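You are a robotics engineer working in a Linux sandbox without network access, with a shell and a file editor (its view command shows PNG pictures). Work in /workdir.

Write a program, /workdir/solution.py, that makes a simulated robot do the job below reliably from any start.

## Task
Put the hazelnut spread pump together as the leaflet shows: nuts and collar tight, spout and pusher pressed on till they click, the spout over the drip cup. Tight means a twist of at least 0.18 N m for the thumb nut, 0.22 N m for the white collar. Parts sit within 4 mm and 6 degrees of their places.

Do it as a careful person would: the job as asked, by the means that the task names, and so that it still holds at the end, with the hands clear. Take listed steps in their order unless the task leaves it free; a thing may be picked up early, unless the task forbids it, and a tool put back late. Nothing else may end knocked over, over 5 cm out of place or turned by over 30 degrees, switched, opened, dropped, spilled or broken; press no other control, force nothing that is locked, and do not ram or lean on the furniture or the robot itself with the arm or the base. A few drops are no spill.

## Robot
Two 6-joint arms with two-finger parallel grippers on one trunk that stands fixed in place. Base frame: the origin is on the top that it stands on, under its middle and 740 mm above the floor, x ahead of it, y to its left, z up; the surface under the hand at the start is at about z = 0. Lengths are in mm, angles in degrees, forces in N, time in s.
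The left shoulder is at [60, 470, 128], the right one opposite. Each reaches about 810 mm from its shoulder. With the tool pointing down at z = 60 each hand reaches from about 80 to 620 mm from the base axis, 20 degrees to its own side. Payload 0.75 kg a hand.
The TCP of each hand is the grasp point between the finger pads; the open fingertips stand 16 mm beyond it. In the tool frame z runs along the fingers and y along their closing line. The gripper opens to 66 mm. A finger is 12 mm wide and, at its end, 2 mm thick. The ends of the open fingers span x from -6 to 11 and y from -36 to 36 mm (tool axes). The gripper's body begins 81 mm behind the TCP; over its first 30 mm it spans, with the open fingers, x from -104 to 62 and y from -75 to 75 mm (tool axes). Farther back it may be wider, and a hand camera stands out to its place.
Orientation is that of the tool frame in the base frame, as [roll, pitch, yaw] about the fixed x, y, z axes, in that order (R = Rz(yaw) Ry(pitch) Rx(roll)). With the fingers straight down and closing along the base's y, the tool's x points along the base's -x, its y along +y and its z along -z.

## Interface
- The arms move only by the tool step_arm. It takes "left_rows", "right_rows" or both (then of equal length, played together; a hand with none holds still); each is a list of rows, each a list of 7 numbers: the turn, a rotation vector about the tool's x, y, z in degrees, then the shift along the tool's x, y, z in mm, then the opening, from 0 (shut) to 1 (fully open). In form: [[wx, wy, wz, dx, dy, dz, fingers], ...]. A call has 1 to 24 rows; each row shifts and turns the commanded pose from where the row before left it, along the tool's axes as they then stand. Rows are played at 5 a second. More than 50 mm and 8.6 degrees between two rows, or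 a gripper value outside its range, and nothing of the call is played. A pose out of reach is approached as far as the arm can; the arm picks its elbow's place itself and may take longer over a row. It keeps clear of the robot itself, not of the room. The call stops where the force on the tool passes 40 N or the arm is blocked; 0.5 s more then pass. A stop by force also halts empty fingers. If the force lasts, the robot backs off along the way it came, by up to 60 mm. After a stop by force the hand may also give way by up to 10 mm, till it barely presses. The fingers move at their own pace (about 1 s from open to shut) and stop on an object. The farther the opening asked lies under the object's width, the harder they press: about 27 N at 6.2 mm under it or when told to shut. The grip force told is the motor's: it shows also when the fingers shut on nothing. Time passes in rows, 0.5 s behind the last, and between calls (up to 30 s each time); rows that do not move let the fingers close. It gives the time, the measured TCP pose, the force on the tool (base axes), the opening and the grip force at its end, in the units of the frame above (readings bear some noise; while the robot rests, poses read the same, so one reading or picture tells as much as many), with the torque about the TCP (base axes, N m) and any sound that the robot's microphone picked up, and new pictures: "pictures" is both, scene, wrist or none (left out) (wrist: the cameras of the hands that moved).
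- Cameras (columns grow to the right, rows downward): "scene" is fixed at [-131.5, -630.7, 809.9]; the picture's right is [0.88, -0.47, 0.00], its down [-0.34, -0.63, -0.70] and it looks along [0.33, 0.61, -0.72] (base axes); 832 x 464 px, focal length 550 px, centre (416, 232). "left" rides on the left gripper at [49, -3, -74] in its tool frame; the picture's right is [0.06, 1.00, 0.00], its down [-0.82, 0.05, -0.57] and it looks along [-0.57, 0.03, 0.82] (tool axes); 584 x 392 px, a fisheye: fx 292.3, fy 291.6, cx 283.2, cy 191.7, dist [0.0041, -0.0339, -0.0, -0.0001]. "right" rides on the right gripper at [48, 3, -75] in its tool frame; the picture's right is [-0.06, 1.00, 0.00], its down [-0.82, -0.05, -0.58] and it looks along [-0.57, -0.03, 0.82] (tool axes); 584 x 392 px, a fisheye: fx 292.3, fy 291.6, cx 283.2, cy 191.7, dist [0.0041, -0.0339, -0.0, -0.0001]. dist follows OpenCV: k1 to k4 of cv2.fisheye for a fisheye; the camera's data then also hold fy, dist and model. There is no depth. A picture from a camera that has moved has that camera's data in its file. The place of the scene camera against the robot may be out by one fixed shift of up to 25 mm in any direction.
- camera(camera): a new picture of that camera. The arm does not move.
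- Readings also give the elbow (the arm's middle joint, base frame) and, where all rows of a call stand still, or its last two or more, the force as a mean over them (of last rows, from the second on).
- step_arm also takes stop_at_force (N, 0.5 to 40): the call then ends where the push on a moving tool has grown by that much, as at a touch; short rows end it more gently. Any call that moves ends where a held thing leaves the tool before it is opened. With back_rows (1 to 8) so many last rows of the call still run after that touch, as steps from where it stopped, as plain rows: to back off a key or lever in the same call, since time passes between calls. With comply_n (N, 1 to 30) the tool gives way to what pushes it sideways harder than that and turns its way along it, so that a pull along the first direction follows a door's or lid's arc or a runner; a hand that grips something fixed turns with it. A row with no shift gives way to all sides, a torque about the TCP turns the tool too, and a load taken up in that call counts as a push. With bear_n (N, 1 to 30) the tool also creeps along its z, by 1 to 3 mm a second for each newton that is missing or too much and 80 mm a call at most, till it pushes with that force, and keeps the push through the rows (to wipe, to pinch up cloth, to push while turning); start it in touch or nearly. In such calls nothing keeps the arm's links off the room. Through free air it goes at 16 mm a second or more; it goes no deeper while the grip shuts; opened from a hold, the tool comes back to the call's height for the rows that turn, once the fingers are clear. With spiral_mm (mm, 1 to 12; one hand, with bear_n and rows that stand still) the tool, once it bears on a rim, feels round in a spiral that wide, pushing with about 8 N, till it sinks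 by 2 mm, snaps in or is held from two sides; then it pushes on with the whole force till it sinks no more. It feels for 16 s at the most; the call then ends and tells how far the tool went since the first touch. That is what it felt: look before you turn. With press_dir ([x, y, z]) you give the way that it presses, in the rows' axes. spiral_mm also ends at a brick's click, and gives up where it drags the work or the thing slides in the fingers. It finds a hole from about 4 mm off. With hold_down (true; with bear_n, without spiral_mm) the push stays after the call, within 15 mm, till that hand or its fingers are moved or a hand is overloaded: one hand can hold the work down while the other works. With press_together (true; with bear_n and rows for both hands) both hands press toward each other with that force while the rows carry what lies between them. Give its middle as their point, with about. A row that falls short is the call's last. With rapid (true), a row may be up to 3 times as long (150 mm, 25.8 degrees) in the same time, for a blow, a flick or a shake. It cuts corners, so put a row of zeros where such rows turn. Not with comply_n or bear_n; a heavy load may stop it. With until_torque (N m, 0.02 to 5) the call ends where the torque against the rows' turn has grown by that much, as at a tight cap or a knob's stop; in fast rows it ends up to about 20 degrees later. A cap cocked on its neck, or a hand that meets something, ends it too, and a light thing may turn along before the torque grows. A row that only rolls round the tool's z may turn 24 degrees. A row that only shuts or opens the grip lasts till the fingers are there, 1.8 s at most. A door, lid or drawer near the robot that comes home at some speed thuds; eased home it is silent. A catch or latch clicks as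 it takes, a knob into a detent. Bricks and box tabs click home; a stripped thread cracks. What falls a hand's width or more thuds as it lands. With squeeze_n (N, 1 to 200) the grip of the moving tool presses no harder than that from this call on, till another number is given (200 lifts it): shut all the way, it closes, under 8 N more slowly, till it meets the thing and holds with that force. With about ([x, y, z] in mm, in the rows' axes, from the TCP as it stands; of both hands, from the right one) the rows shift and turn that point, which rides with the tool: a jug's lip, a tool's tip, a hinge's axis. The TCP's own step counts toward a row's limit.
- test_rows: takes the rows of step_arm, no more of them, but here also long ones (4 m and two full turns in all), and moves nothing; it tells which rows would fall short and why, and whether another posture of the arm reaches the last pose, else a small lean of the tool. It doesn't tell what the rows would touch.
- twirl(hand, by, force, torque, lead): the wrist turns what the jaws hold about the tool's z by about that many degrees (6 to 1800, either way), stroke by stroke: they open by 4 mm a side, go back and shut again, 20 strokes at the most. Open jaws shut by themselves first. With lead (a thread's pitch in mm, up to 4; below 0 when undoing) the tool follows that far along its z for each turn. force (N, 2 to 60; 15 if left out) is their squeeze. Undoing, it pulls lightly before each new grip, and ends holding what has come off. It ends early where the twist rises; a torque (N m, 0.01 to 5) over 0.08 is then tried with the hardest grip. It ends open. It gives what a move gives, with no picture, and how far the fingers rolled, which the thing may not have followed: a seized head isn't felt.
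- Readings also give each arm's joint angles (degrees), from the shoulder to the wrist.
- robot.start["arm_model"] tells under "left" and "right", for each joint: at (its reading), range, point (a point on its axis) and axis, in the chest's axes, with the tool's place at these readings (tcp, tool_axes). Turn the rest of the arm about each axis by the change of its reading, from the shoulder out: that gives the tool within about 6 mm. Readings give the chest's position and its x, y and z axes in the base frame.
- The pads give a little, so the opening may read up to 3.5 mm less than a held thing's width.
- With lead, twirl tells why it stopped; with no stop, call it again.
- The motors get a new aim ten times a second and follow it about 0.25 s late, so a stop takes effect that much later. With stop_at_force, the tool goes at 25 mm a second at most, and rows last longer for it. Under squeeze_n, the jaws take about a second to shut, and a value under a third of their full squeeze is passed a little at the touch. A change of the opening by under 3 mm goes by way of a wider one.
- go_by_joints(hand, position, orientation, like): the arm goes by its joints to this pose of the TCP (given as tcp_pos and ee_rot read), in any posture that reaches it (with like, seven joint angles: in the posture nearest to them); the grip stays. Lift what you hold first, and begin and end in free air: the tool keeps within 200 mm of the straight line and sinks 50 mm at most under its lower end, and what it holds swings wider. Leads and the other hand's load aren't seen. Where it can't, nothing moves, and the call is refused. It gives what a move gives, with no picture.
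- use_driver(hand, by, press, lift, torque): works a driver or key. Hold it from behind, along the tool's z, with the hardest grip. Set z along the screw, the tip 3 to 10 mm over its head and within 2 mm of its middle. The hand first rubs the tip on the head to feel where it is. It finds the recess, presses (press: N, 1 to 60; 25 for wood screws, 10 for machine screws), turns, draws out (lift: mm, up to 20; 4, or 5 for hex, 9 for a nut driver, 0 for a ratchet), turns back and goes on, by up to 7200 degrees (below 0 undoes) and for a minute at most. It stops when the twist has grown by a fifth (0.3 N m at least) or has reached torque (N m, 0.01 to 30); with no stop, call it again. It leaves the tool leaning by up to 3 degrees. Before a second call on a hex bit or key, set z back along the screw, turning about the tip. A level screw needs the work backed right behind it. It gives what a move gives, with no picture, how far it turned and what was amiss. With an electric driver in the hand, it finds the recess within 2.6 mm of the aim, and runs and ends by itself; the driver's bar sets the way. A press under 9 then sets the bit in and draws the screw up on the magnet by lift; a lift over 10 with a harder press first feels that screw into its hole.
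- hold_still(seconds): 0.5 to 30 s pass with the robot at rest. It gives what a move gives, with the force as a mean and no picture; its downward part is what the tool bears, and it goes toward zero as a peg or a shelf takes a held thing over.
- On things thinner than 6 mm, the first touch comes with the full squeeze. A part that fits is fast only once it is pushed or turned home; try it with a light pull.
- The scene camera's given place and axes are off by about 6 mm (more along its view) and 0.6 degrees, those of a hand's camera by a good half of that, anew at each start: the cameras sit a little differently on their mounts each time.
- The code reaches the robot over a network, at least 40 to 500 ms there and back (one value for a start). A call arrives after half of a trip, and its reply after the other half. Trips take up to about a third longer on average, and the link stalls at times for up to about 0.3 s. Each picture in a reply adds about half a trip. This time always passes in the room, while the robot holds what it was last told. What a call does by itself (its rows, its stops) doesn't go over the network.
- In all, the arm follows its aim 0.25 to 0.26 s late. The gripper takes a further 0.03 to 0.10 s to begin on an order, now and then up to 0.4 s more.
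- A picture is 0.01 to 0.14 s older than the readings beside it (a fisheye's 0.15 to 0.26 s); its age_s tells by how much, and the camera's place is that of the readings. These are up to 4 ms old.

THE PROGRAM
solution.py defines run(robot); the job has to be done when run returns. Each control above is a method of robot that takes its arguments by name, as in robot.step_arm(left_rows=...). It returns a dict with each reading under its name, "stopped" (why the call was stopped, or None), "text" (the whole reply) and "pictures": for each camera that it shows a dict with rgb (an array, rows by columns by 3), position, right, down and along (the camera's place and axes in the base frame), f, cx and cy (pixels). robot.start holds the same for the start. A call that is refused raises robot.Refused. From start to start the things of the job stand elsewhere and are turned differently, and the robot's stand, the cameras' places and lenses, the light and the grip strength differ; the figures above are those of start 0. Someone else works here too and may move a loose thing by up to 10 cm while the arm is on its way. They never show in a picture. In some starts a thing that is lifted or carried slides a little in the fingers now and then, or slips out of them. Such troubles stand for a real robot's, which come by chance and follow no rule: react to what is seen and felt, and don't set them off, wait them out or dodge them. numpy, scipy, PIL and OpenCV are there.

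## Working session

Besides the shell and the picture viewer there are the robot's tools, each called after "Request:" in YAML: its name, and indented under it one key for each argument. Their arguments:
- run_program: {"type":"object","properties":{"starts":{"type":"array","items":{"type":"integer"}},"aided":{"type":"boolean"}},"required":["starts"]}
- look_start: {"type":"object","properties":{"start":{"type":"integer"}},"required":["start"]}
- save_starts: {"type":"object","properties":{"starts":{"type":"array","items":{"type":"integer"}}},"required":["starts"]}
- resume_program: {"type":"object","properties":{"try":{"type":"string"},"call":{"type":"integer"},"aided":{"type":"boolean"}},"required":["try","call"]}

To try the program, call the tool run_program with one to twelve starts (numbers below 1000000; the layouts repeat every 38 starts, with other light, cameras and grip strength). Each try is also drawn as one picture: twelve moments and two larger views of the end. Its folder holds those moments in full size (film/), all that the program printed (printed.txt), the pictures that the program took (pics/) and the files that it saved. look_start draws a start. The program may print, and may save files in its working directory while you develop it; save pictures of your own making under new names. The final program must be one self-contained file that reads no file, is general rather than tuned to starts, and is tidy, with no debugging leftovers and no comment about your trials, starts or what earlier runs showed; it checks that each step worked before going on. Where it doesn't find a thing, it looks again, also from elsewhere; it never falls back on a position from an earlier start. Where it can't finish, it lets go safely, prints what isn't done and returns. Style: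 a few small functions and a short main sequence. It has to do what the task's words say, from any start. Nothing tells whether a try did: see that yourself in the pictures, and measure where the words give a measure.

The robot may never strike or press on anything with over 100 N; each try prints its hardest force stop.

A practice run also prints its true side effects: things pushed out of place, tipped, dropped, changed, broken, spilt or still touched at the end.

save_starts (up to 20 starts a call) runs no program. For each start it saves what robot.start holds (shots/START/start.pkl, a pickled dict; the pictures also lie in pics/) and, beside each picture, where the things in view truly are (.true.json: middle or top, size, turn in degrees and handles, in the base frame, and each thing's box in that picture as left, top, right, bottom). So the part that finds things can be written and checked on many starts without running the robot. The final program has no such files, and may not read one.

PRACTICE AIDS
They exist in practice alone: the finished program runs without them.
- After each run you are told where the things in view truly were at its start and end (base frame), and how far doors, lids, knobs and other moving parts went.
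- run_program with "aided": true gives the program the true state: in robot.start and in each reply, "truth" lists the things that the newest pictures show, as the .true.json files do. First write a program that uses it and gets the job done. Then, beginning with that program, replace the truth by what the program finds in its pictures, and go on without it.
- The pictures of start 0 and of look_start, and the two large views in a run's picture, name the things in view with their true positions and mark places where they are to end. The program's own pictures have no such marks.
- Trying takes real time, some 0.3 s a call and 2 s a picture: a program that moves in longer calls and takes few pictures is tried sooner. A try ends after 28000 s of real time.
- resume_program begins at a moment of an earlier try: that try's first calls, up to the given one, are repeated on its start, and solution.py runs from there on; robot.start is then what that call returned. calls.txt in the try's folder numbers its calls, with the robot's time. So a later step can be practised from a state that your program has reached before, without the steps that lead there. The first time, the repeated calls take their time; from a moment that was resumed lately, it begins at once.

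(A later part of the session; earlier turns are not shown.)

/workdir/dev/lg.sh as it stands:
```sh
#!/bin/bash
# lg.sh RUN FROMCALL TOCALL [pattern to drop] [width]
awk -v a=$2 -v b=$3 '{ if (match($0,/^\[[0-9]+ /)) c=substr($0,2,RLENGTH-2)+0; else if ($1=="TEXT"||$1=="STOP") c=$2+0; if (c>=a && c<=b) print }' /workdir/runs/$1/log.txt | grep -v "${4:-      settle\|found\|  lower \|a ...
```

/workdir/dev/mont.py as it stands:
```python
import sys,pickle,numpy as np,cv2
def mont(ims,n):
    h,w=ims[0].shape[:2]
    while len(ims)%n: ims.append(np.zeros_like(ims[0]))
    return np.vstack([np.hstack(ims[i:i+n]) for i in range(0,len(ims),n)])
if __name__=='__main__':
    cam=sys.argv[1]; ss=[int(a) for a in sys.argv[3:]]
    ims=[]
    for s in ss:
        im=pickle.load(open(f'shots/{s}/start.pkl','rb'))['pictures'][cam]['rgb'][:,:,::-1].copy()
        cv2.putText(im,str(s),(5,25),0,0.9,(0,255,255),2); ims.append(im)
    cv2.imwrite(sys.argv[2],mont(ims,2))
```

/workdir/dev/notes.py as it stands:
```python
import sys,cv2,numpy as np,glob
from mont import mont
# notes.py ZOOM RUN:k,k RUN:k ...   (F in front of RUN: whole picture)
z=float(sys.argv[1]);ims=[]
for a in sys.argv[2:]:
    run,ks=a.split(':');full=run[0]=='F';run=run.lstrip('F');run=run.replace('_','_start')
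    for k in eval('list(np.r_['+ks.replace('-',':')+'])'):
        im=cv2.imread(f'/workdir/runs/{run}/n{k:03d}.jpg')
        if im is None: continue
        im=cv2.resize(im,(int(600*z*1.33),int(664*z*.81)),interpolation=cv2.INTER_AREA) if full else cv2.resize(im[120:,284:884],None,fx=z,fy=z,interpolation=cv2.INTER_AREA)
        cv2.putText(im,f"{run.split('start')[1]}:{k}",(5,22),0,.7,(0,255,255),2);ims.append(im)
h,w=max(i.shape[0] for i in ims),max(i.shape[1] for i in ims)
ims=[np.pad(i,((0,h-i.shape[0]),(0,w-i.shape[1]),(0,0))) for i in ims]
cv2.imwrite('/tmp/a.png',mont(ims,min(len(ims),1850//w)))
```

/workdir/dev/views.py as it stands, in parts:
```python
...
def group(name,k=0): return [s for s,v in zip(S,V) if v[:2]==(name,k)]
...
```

```bash
cd /workdir/dev; ./lg.sh 038_start173 66 215 "settle |lower" 160; python3 notes.py .75 038_173:2,3,6,7,10,11,14,15
```

```text
[66 149] <2> on table 0.52 [0.1 0. -0.] | mine-true [1.6 0.2 0.2] t0.0/0
[66 149] settle 0 [-0.1 0.2 -0.2] [-0.1 -0.3 -0.1] [-0. 0.1 -0.3 0.1 0.1 -0.1] 1.27
[66 149] settled 0 0.23 -0.21 [-0.1 -0.3 -0.1]
[69 153] <3> load [0.23, 0.23, 0.24] 3.5 kept [0. -0. -0.4 -0. -0.4 -0.] | mine-true [-5.2 -5.2 7.7] t2.2/36
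 TEXT 72 step_arm ['heard: thud']
[73 161] <4> load [0.12, 0.49, 0.49] 2.1 SLIP [0.2 1.3 -2.2 -4. 0.3 5.3] | mine-true [0.2 -2.3 -1.7] t3.9/1
[73 161] settle 0 [9. 4.9 24.2] [-2. -2.2 -2.9] [0.1 -0.5 -0.1 -0.6 -0.4 0.2] 1.72
 STOP 74 stopped in row 5 (left hand): the held thing left the tool; the commanded pose is now the measured one
[81 175] <5> on table 0.36 [7.9 -0.9 -0.3] | mine-true [0.5 -1.7 -0.1] t0.0/0
[83 178] <6> on table 0.37 [0.3 0.4 -0.2] | mine-true [0.8 -1.3 -0.3] t0.0/0
[83 178] settle 0 [-2.4 1.8 49.2] [-4.1 -3. 4.4] [-0.1 -0.1 0.1 -0. -0.1 -0.3] 0.84
[84 181] settle 1 [1.8 -0.1 8.3] [-0.7 -0.4 -0.1] [0.3 0. -0.2 -0.1 0. 0.1] 1.08
[85 182] settle 2 [0.1 -0.3 2.5] [-0.6 -0.6 0.] [0.1 -0.4 0.2 0. -0.4 -0.2] 1.21
[86 184] settle 3 [-1.4 -0.5 0.5] [-0.4 0.2 0.] [0.1 -0.1 0.1 0. 0.1 -0.2] 0.4
[87 186] settle 4 [-1.5 -0.4 -0.7] [-0.4 0.3 0.1] [0.1 0.2 0.2 -0. 0. -0.2] -0.23
[88 187] settle 5 [2.3 2.1 3.8] [-1. -1.7 -0.7] [-0.2 1.5 0.2 -0.1 -0.1 -0.] -8.28
[89 189] settle 6 [2.6 0.7 3.6] [-0.7 -1.8 -0.4] [-0.1 -0.1 0.2 -0. -0.2 0.] -0.86
[90 190] settle 7 [0.7 -0.1 0.5] [-0.5 -0.8 -0.1] [-0.1 0. 0.2 -0. -0.2 0.2] -0.85
[90 190] settled 7 0.73 0.54 [-0.5 -0.8 -0.1]
[91 190] <7> on table 0.5 [0.5 1.4 0.7] | mine-true [1.2 0.1 0.4] t0.0/0
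[91 190] settle 0 [1. -1.5 -0.1] [-1.4 -0.8 1.3] [-0.1 0. 0.2 -0. -0.2 0.2] -0.85
[91 190] settled 0 1.83 -0.12 [-1.4 -0.8 1.3]
[94 194] <8> load [0.19, 0.22, 0.38] 1.9 kept [-0. 0. 0.3 0. 0.5 0.] | mine-true [-1.3 -2.6 2.6] t1.7/23
[98 202] <9> load [0.19, 0.2, 0.43] 1.9 kept [-0.1 0. 0.4 0. 0.1 0.] | mine-true [-0.9 -1.9 2.8] t3.3/25
[98 202] settle 0 [4.4 1.1 30.5] [-1.2 -3.1 -0.4] [0.2 -0.2 0.2 0. -0.1 0.4] 0.28
[99 205] settle 1 [0.6 0. 9.5] [-0.2 -0.5 0.6] [0.2 -0.2 -0.1 0.1 0.2 -0.4] 1.12
[100 207] settle 2 [0.5 1.1 3.6] [-0.4 -0.4 0.4] [0.1 -0.4 -0.1 -0.1 0.2 -0.9] 6.61
[101 208] settle 3 [0.6 1.1 1.4] [-0.4 -0.4 -0.3] [0.1 -0.6 -0.1 -0.2 0.2 -0.5] 9.56
[101 208] settled 3 1.27 1.45 [-0.4 -0.4 -0.3]
[101 208] lower 9.45 push 9.56 [0.6 1.1] [-0.4 -0.4 -0.3] [0.1 -0.6 -0.1 -0.2 0.2 -0.5] | mine-true [-0.3 -1.8 0.8] t0.6/17
[101 208] lower 9.45 push 9.56 [0.6 1.1] [-0.4 -0.4 -0.3] [0.1 -0.6 -0.1 -0.2 0.2 -0.5] | mine-true [-0.3 -1.8 0.8] t0.6/17
[101 208] lower 9.45 push 9.56 [0.6 1.1] [-0.4 -0.4 -0.3] [0.1 -0.6 -0.1 -0.2 0.2 -0.5] | mine-true [-0.3 -1.8 0.8] t0.6/17
[108 220] <10> on table 0.49 [3.4 2.3 -0.2] | mine-true [0.6 -0.6 0.1] t0.0/0
[110 222] <11> on table 0.49 [0. 0.1 0.] | mine-true [0.7 -0.5 0.1] t0.0/0
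[110 222] settle 0 [0.3 -1.6 49.7] [-1.8 -3. 0.7] [0.2 -0.2 0.1 -0. 0. 0.1] -0.46
[111 225] settle 1 [-0.1 -0.8 8.7] [-0.2 -0.4 0.2] [0.2 -0.3 0.1 0.2 0.3 -0.3] 0.72
[112 227] settle 2 [0.8 0.5 2.9] [-0.4 -0.7 -0.5] [0.1 -0.4 0.1 0.3 0.1 0.] 1.52
[113 229] settle 3 [0.5 0.5 1.3] [-0.3 -0.4 -0.1] [0. -0.4 -0.1 0.2 0.3 -0.1] 1.28
[113 229] settled 3 0.71 1.29 [-0.3 -0.4 -0.1]
[114 229] <12> on table 0.46 [0.1 0.4 0.1] | mine-true [0.8 -0.1 0.2] t0.0/0
[114 229] settle 0 [0.3 0.1 1.2] [-0.2 -0.4 -0.2] [0. -0.4 -0.1 0.2 0.3 -0.1] 1.28
[114 229] settled 0 0.32 1.18 [-0.2 -0.4 -0.2]
[117 233] <13> load [0.25, 0.45, 0.49] 2.1 SLIP [-1. 1.6 -1.9 -0.4 0.4 1.6] | mine-true [0.9 -1.8 -0.3] t2.4/3
[121 241] <14> load [0.42, 0.52, 0.53] 2.1 kept [-0.1 0. -0.2 0. 0.1 0.] | mine-true [0.7 -1.8 -0.7] t3.5/5
[121 241] settle 0 [3.4 2.5 32.1] [-1.5 -3.2 -0.4] [-0. -0.6 0.3 -0.2 0. -0.3] 0.56
[122 244] settle 1 [0.5 0.8 7.8] [-0. -0.1 -0.3] [-0.2 -0.1 -0.1 -0.2 0.3 -0.2] 0.46
[123 245] settle 2 [1. 0.2 1.9] [-0.1 -0.1 -0.2] [0. -0.1 -0.1 -0.3 0.1 0.1] 1.2
[123 245] settled 2 1.0 1.88 [-0.1 -0.1 -0.2]
[123 245] lower 9.88 push 1.2 [1. 0.2] [-0.1 -0.1 -0.2] [0. -0.1 -0.1 -0.3 0.1 0.1] | mine-true [0.7 -2. -0.9] t0.2/2
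[124 247] lower 7.47 push 1.37 [0.6 -0.1] [-0.1 -0.1 -0.2] [0. -0.2 -0.1 -0.2 0.1 0.1] | mine-true [0.4 -1.2 -0.3] t0.2/2
[125 248] lower 4.07 push 0.38 [-0.4 -0.5] [0.1 0.2 -0.1] [0. 0.1 0. -0.2 0. 0.2] | mine-true [0.4 -1.7 -0.7] t0.2/2
[126 250] lower 1.76 push 0.27 [-0.3 -0.9] [0.2 0.4 -0.] [0. 0.3 -0.1 -0. 0.3 0.1] | mine-true [0.5 -2. -1.] t0.4/1
[127 251] lower -0.01 push 0.59 [0.3 -0.8] [0.3 0.3 -0.] [-0. 0.2 -0.3 0.1 0.4 -0.] | mine-true [1.2 -1.9 -0.8] t0.4/1
[128 253] lower -1.51 push 6.91 [0.3 -0.4] [0.3 0.4 0.1] [-0. 0.1 -0.4 -0. 0.7 -0.1] | mine-true [1.1 -1.5 -1.3] t0.4/0
[136 270] <15> on table 0.39 [-1.9 -0.4 -1.] | mine-true [-1.2 -1.6 -0.7] t0.0/0
[136 270] settle 0 [7.5 2.1 51.7] [1.1 3.2 -0.4] [0.1 0.1 -0.4 0.2 0.2 0.1] 0.92
[137 274] settle 1 [-2.4 -1.3 7.9] [0.6 0.8 0.1] [0.2 -0.6 0.3 0.1 -0.2 0.1] 1.46
[138 275] settle 2 [-2.3 -1. 2.3] [0.2 0.2 0.3] [0.1 -0.5 0.4 0.2 0.1 -0.2] -0.15
[139 277] settle 3 [-1.5 -0.7 -0.4] [0.1 0.3 0.] [-0. -0.4 0.5 0.3 0.1 -0.3] -0.32
[140 278] settle 4 [-1.3 -0.5 -0.8] [0.1 0.3 0.] [-0.1 -0.3 0.5 0.3 0.1 -0.3] 0.64
[141 280] settle 5 [-0.6 0.5 -0.8] [0.2 0.4 0.] [-0.2 -0.2 0.5 0.2 0.2 -0.4] 3.41
[141 280] settled 5 0.79 -0.76 [0.2 0.4 0.]
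[142 280] <16> on table 0.43 [0.1 1.1 0.3] | mine-true [-2. -1.5 -0.5] t0.0/0
[142 280] settle 0 [-1. -0.5 -1.1] [-0. 0.4 -0.6] [-0.2 -0.2 0.5 0.2 0.2 -0.4] 3.41
[142 280] settled 0 1.16 -1.05 [-0. 0.4 -0.6]
[145 284] <17> load [0.26, 0.52, 0.52] 1.8 SLIP [-0.1 -1.2 -2.4 -1.1 -0.9 0.6] | mine-true [-4. -1.1 0.6] t1.2/4
[149 292] <18> load [0.51, 0.5, 0.48] 1.8 kept [0.2 0. -0.1 -0. -0.1 0.1] | mine-true [-3.5 -1.1 -0.4] t3.5/6
[149 292] settle 0 [5. 1.6 29.1] [1.6 3.1 -0.4] [0.3 0.1 0.3 -0. -0.5 0.1] 0.57
[150 295] settle 1 [0.6 0.2 8.6] [0.1 0.5 -0.2] [0.1 0.2 0. 0.1 -0.3 -0.] 1.05
[151 297] settle 2 [-0.5 0. 3.4] [0. 0.5 -0.1] [-0.1 -0.2 0.2 0.2 -0.2 -0.1] 1.14
[152 298] settle 3 [0. 0.4 0.8] [0.1 0.6 -0.1] [-0.1 -0.1 0.2 0.1 -0.4 -0.2] 1.23
[152 298] settled 3 0.45 0.78 [0.1 0.6 -0.1]
[152 298] lower 8.78 push 1.23 [0. 0.4] [0.1 0.6 -0.1] [-0.1 -0.1 0.2 0.1 -0.4 -0.2] | mine-true [-3.1 -1.1 0.3] t0.6/3
[153 300] lower 6.67 push 1.01 [0.2 0.4] [0.1 0.6 -0.1] [-0.1 -0.2 0.1 0.1 -0.3 -0.1] | mine-true [-2.9 -1.2 0.2] t0.6/3
[154 302] lower 4.37 push 1.23 [0.2 0.4] [-0. 0.5 -0.3] [-0.1 -0.2 0.1 0.1 -0.2 0.1] | mine-true [-3.8 -1.2 -0.1] t0.5/3
[155 303] lower 2.13 push 1.2 [-0.4 0.3] [-0.2 0.1 0.] [-0.2 0. -0.1 0.1 0.1 -0.1] | mine-true [-3.5 -1.2 0.7] t0.2/2
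[156 304] lower 0.46 push 5.1 [-0.3 -0.] [-0.2 0. 0.3] [-0.1 -0.1 -0.2 0. 0.4 -0.4] | mine-true [-3.4 -1.5 -1.] t0.3/1
[157 306] lower -0.74 push 15.45 [-0.1 0.3] [-0.1 0. 0.4] [-0.1 -0.3 -0.3 0. 0.7 -0.5] | mine-true [-3.1 -1.2 -1.2] t0.3/0
[163 318] settle 0 [5.4 1.9 20.7] [1.1 3.2 -0.8] [0.2 -0. -0.4 -0.1 0.2 0.2] 0.59
[164 320] settle 1 [-0.7 -0.8 6.1] [0.3 0.3 0.2] [0.3 -0. -0.3 -0.1 0.3 0.1] 1.04
[164 320] settled 1 1.06 6.14 [0.3 0.3 0.2]
[165 320] <19> on table 0.52 [1.5 -0.6 -0.2] | mine-true [-1.5 -1.1 -0.7] t0.0/0
[165 320] settle 0 [-2.8 -0.1 36.4] [-0.6 0.3 -0.9] [0.3 -0. -0.3 -0.1 0.3 0.1] 1.04
[166 323] settle 1 [-1. -0.5 7.2] [-0.5 0.7 -0.2] [0.1 -0.1 0. 0.1 -0. 0.2] 1.09
[167 324] settle 2 [-0.7 -0. 2.2] [-0.6 0.5 -0.2] [-0. -0.1 0. 0.2 0. 0.2] 0.46
[168 326] settle 3 [-0. 0.1 0.4] [-0.5 0.7 -0.1] [-0.1 -0.3 0.1 0.2 -0.1 0.2] 0.87
[168 326] settled 3 0.08 0.38 [-0.5 0.7 -0.1]
[169 326] <20> on table 0.44 [-0.9 0.1 0.2] | mine-true [-2.5 -1.1 -0.5] t0.0/0
[169 326] settle 0 [1.1 -0. 0.2] [-0.2 0.7 0.2] [-0.1 -0.3 0.1 0.2 -0.1 0.2] 0.87
[169 326] settled 0 1.11 0.22 [-0.2 0.7 0.2]
[172 330] <21> load [0.35, 0.46, 0.47] 1.8 SLIP [-0.9 0.7 -0.6 -0.8 -0.9 1.1] | mine-true [-3.7 -1.5 0.4] t2.0/3
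[176 338] <22> load [0.5, 0.51, 0.51] 1.8 kept [0.2 -0. -0. -0. -0. -0.] | mine-true [-4.2 -1.6 -0.1] t3.5/4
[176 338] settle 0 [5.8 1.6 32.4] [1.2 3.3 -0.4] [0.1 -0.4 -0.1 0.1 0.1 -0.4] 0.46
[177 341] settle 1 [-0.2 -0.3 6.5] [0.1 0.4 -0.6] [0. -0.2 0. 0.2 -0.2 0.1] 0.87
[178 342] settle 2 [-0.1 -0.2 1.7] [0.1 0.2 -0.2] [0. -0. -0. 0.2 -0.1 0.2] 0.87
[178 342] settled 2 0.23 1.72 [0.1 0.2 -0.2]
[178 342] lower 9.72 push 0.87 [-0.1 -0.2] [0.1 0.2 -0.2] [0. -0. -0. 0.2 -0.1 0.2] | mine-true [-3.6 -1.3 0.2] t0.3/3
[179 344] lower 7.45 push 0.74 [0. -0.] [0.2 0.2 -0.1] [0. -0.1 -0.1 0.2 -0.1 0.1] | mine-true [-3.5 -1.1 -0.1] t0.3/3
[180 345] lower 5.07 push 0.71 [0.2 0.2] [0.1 0.2 0.] [-0. -0.1 -0.1 0.2 -0.1 -0.] | mine-true [-4.3 -0.9 0.6] t0.2/2
[181 347] lower 3.29 push 0.52 [0.2 -0.3] [0.1 0.3 0.1] [0. -0.4 -0. 0.3 -0.1 -0.2] | mine-true [-3.4 -1.4 -0.2] t0.3/2
[182 348] lower 1.08 push 2.97 [-0.6 -0.2] [0.2 0.3 0.2] [-0. -0.5 0.1 0.2 -0.1 -0.3] | mine-true [-4.1 -1.3 -0.4] t0.3/1
[183 350] lower -0.32 push 5.86 [-0.8 -0.2] [0.2 0.2 0.3] [0. -0.7 0.1 0.2 0.1 -0.4] | mine-true [-4.4 -1.3 -0.8] t0.2/0
[184 352] lower -0.68 push 15.2 [-1. -0.3] [0.2 0.2 0.3] [0. -1.1 0. 0.2 0.6 -0.6] | mine-true [-4.5 -1.4 -1.2] t0.2/0
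[190 362] settle 0 [4.5 1.3 21.3] [0.9 3.3 -0.3] [0. -0.3 -0.2 0.1 0.3 -0.5] 0.51
[191 364] settle 1 [-0.4 -0.3 6.3] [0.3 0.6 -0.4] [0.1 -0.4 -0.1 0.1 0.2 -0.1] 1.09
[191 364] settled 1 0.48 6.35 [0.3 0.6 -0.4]
[192 364] <23> on table 0.52 [0.9 -0.6 -0.2] | mine-true [-2.6 -1.7 -0.8] t0.0/0
[192 364] settle 0 [-1.8 0.3 36.6] [-0.5 0.6 -1.3] [0.1 -0.4 -0.1 0.1 0.2 -0.1] 1.09
[193 367] settle 1 [0.3 0. 7.] [-0.8 0.3 -0.2] [-0.2 -0. -0.3 0.3 0.3 -0.1] 1.05
[194 369] settle 2 [0.1 -0. 3.2] [-0.7 0.3 -0.1] [-0.2 -0.3 -0.3 0.4 0.4 -0.1] 0.67
[195 370] settle 3 [-0.3 0.2 1.2] [-0.3 0.2 0.1] [0. -0.4 -0.2 0.1 0.3 0.] 3.55
[195 370] settled 3 0.31 1.21 [-0.3 0.2 0.1]
[196 370] <24> on table 0.44 [-0.7 0.2 0.4] | mine-true [-2.3 -1.5 -0.3] t0.0/0
[196 370] settle 0 [0.6 0. 0.8] [-0. 0.2 0.4] [0. -0.4 -0.2 0.1 0.3 0.] 3.55
[196 370] settled 0 0.6 0.79 [-0. 0.2 0.4]
[199 375] <25> load [0.36, 0.47, 0.5] 1.8 SLIP [-0.6 0.7 -0.9 -0.9 -0.9 1.1] | mine-true [-3.7 -1.8 -0.] t1.9/3
[203 383] <26> load [0.5, 0.51, 0.51] 1.8 kept [0.3 -0. -0.2 -0. -0. 0.] | mine-true [-3.7 -0.8 0.4] t3.3/4
[203 383] settle 0 [5. 2. 32.7] [1.1 3. -0.7] [-0.1 -0.2 -0.2 0. 0.4 -0.4] 0.37
[204 386] settle 1 [0.6 -0.1 6.8] [0.3 0.6 -0.3] [-0. -0.1 -0.1 0.1 0.1 -0.] 0.45
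[205 387] settle 2 [0.3 -0.5 1.4] [0.1 0.4 -0.2] [-0.1 -0. -0.1 0.2 -0. 0.] -0.44
[205 387] settled 2 0.52 1.39 [0.1 0.4 -0.2]
[205 387] lower 9.39 push -0.44 [0.3 -0.5] [0.1 0.4 -0.2] [-0.1 -0. -0.1 0.2 -0. 0.] | mine-true [-3.1 -1. 0.1] t0.4/2
[206 389] lower 7.3 push 0.87 [-0.2 -0.5] [0.1 0.3 -0.2] [-0.1 -0.1 -0.1 0.3 0. 0.1] | mine-true [-3.5 -1.1 -0.] t0.4/2
[207 391] lower 4.67 push 0.69 [-0.5 -0.4] [0.3 0.4 -0.] [-0. -0.3 0.1 0.2 -0.1 0.] | mine-true [-3.8 -1. 0.3] t0.4/2
[208 392] lower 1.96 push 0.76 [-0.1 0.] [0.4 0.4 0.1] [-0. -0.2 0.1 0.2 -0.2 -0.1] | mine-true [-3.4 -0.5 0.6] t0.4/2
[209 394] lower 0.49 push 3.63 [-0.4 0.1] [0.4 0.4 0.3] [-0. -0.5 0.1 0.1 -0. -0.3] | mine-true [-3.8 -1.4 -0.8] t0.4/1
[210 395] lower -0.75 push 12.02 [-0.6 0.2] [0.4 0.2 0.3] [-0. -0.5 -0. 0.1 0.4 -0.4] | mine-true [-3.9 -1.3 -1.1] t0.2/0
```

View /tmp/a.png

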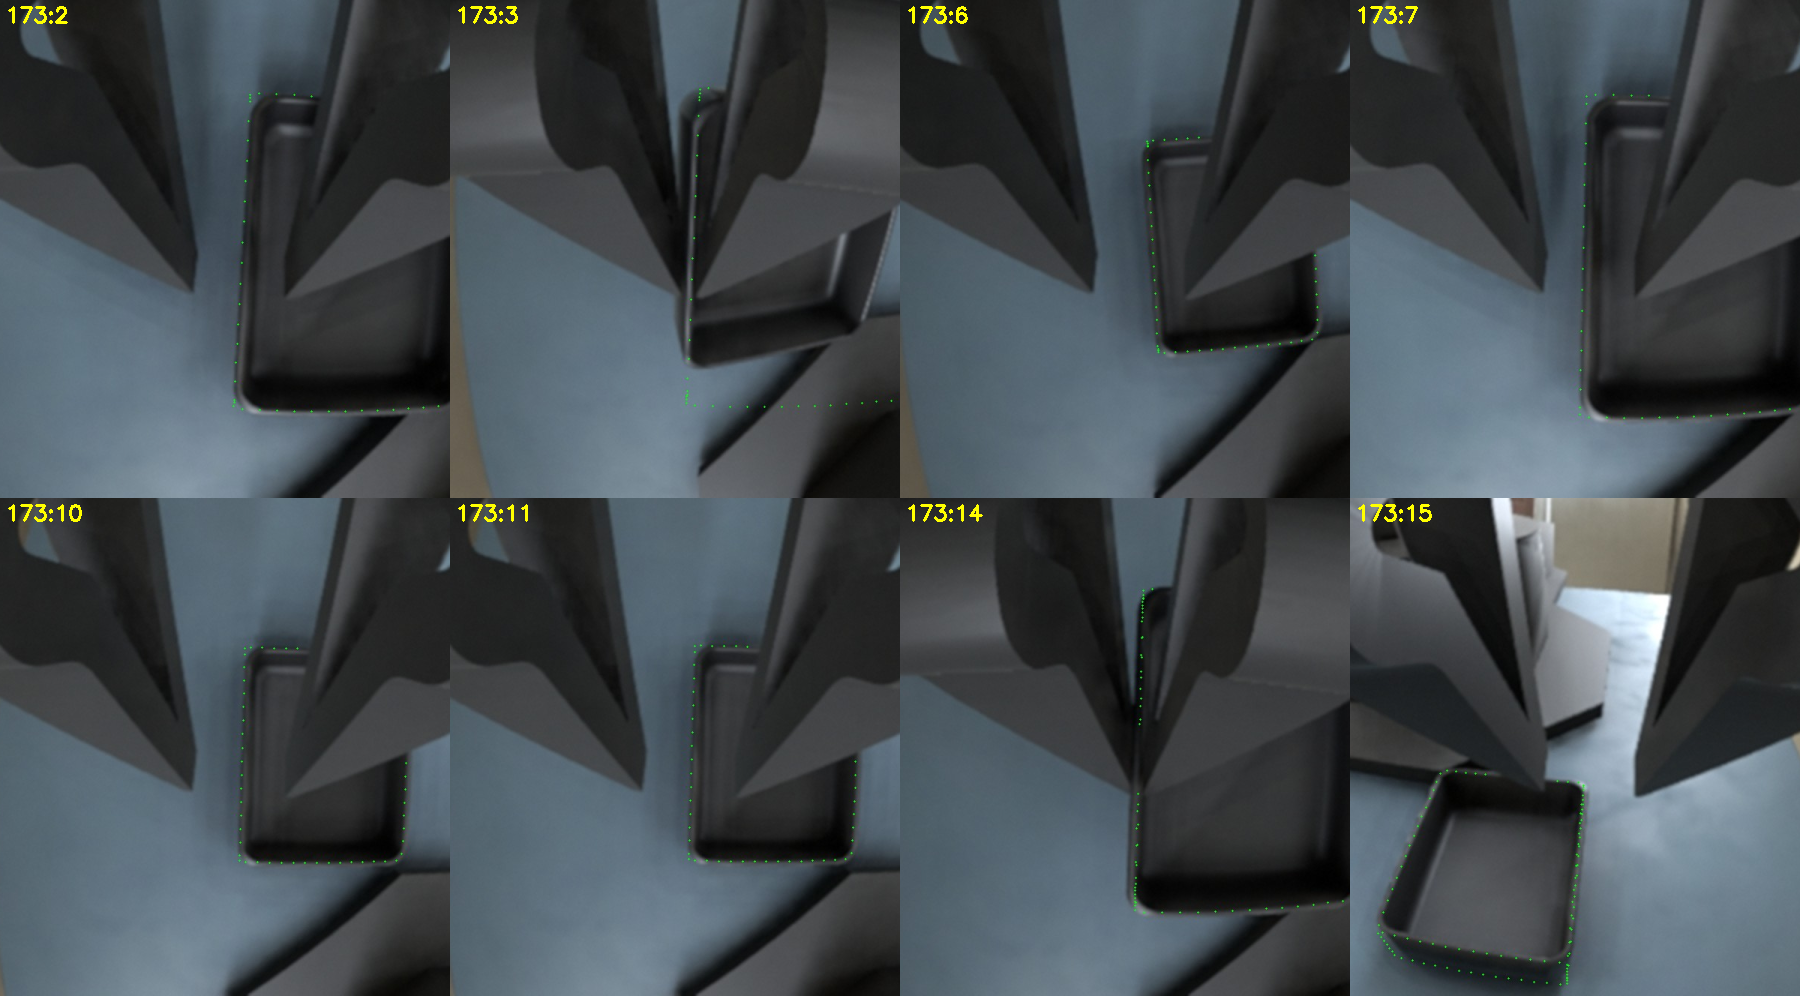

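```bash
cd /workdir/dev; grep -E "==|TROUBLE| load |settled" ../runs/036_start173/log.txt | head -40 | cut -c1-220
```

```text
[59 109] == drip cup 5.2 left (array([-22.2,  -5.3, 144.9, -12.3,  61.3, 159.8]), 239.8937985690475) (array([ 71.1,   9.5, 123.3,  12.1,  23.2, -22. ]), 339.9691483944155) lean 24.0
[74 168] settled 3 0.21 1.37 [ 0.5  0.4 -0.1]
[75 168] settled 0 0.26 1.49 [ 0.4  0.4 -0.4]
[78 173] <5>   load [0.06, 0.08, 0.1] 4.6 kept [ 0.  -0.  -0.2  0.   0.1  0. ] | mine-true [-5.9 -4.4  8.4] t1.9/43
[78 173] TROUBLE the drip cup does not sit in the fingers
[83 182] <6>   load [0.06, 0.16, 0.16] 2.0 kept [-0.  0.  0. -0.  0. -0.] | mine-true [-4.3 -2.4  5. ] t3.5/42
[84 185] TROUBLE the drip cup cannot be put down
[89 195] <7>   load [0.1, 0.37, 0.47] 1.8 kept [-0.1  0.  -0.2  0.  -0.1 -0. ] | mine-true [-3.1 -1.7  3.9] t3.9/18
[92 201] settled 3 0.73 0.91 [0.2 0.5 0.1]
[158 317] == drip cup 6.48 left (array([-22.8,  -4.1, 143.5, -11.8,  61.7, 160.5]), 246.90993101643457) (array([ 71.2,   9.5, 123.3,  12. ,  23.2, -21.8]), 340.2483281759146) lean 24.0
[173 358] settled 3 0.28 1.24 [0.4 0.4 0.2]
[174 358] settled 0 0.18 1.19 [0.4 0.4 0.2]
[177 362] <12>   load [0.06, 0.19, 0.19] 2.0 kept [ 0.  -0.  -0.2  0.  -0.   0. ] | mine-true [-4.1 -2.6  2.9] t2.0/38
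[177 362] TROUBLE the drip cup does not sit in the fingers
[182 372] <13>   load [0.08, 0.18, 0.17] 2.2 kept [-0.   0.   0.1 -0.   0.  -0. ] | mine-true [-3.9 -2.4  3.3] t3.6/38
[185 378] settled 3 0.85 1.16 [ 0.   0.3 -0.3]
[252 498] == ferry drip cup 6.79 left [125. -25.   0.] 1.0 lean -24.0
[258 520] settled 2 0.69 1.69 [ 0.  -0.7 -0.2]
[259 520] settled 0 0.64 1.81 [ 0.1 -0.7 -0.3]
[262 524] <16>   load [0.28, 0.32, 0.35] 1.8 kept [-0.3  0.  -0.3  0.  -0.   0. ] | mine-true [-4.  -0.3  2.2] t1.9/36
[267 536] <17>   load [0.17, 0.26, 0.28] 1.7 kept [-0.2  0.  -0.2  0.  -0.2  0. ] | mine-true [-5.1  0.1  1.5] t2.4/36
[273 548] settled 6 1.74 -0.38 [ 0.4  0.3 -0.3]
[277 555] == drip cup 2.04 right (array([ 75.2,  23.5,  98.6,   5.7,  50.9, -16.4]), 437.41384189960485) (array([75.4, 39.8, 68.2, -4.8, 70.1, 71.3]), 531.8575613738335) lean 8.0
[295 595] settled 3 0.17 0.46 [ 0.3 -0.2  0.2]
[296 595] settled 0 1.04 -0.02 [ 0.3 -0.2  0.2]
[299 600] <22>   load [0.27, 0.51, 0.55] 1.9 SLIP [ 0.1 -3.  -0.5 -2.   0.1  4.6] | mine-true [-1.4  1.5 -2.5] t3.3/3
[303 608] <23>   load [0.47, 0.5, 0.49] 1.9 kept [-0.2  0.1 -0.2 -0.2 -0.1 -0.1] | mine [  -2.7 -101.2   64.6] t2.7 true [  -2.1 -103.2   68. ] t2 y-180 [57.0, 78.0]
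[306 615] settled 3 0.6 -2.35 [-0.4  0.   0.1]
[315 633] <25>   load [0.46, 0.52, 0.49] 2.0 kept [ 0.1 -0.6  0.5  0.1 -0.5  0. ] | mine [  -0.2 -101.4   11.2] t1.6 true [  -0.1 -103.5   16. ] t0 y179 [7.0, 25.0]
[319 639] == liner 1.18 left (array([116.1, -17.6, 136.7,   0.2,  59.9,   6.2]), 279.19188111855766) (array([63.2, 20.7, 86. ,  0. , 72.2,  0.3]), 482.47438682383824) lean 0.0
[336 673] settled 3 0.41 -0.66 [ 0.2 -0.4 -0. ]
[337 673] settled 0 0.9 -0.25 [ 0.2 -0.4 -0.6]
[340 678] <31>   load [0.47, 0.55, 0.53] 3.6 SLIP [ 0.6  0.3 -0.1  0.1 -0.9  0. ] | mine-true [-1.6 -0.7 -1.1] t1.2/1
[344 686] <32>   load [0.55, 0.58, 0.58] 3.6 kept [ 0.2  0.  -0.2  0.  -0.1  0.1] | mine [ -2.4  -0.8 164.4] t2.0 true [ -1.7  -1.5 165. ] t2 y-73 [116.0, 213.0]
[347 692] settled 3 0.55 0.08 [-0.1 -0.5  0. ]
[361 713] <34>   load [0.47, 0.48, 0.48] 3.6 kept [ 0.1 -0.2  0.  -0.  -0.2  0.1] | mine [ 0.8 -0.2 59.5] t0.5 true [ 1.4 -0.9 60. ] t0 y-74 [13.0, 107.0]
[365 719] == cover 0.87 left (array([ 25.3,  11.8, 116.3,   0.2,  50.8, -42.3]), 369.8882391186818) (array([57.2, 19.8, 81.5,  0.1, 77.7, 63.8]), 496.64874583390076) lean 0.0
[379 748] settled 2 0.63 1.41 [-0.3 -0.5  0.1]
[380 748] settled 0 0.62 1.31 [-0.3 -0.5  0.1]
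[383 753] <40>   load [0.45, 0.45, 0.45] 43.4 kept [-0.5 -0.1 -0.   0.1 -0.1  0.1] | mine-true [-1.4 -1.7 -0.4] t0.8/1
```

```bash
cd /workdir; python3 - <<'E'
import glob,re
for f in sorted(glob.glob('runs/0[23]*/log.txt')):
    L=open(f).read().split('\n');out=[]
    for i,l in enumerate(L):
        if re.search(r'== (ferry )?drip cup',l):
            lean=l.split('lean')[-1].strip()
            for m in L[i+1:i+80]:
                if '==' in m: break
                if ' load ' in m:
                    t=re.search(r't[\d.]+/(\d+)',m);out.append((lean,t and t.group(1)));break
    out=[o for o in out if len(o[0])<8 and abs(float(o[0]))>=16]
    if out: print(f.split('/')[1],out)
E
```

```text
029_start45 [('16.0', '2'), ('16.0', '2')]
029_start75 [('-16.0', '4')]
035_start189 [('-16.0', '5')]
036_start173 [('24.0', '43'), ('24.0', '38'), ('-24.0', '36')]
036_start174 [('32.0', '4')]
```

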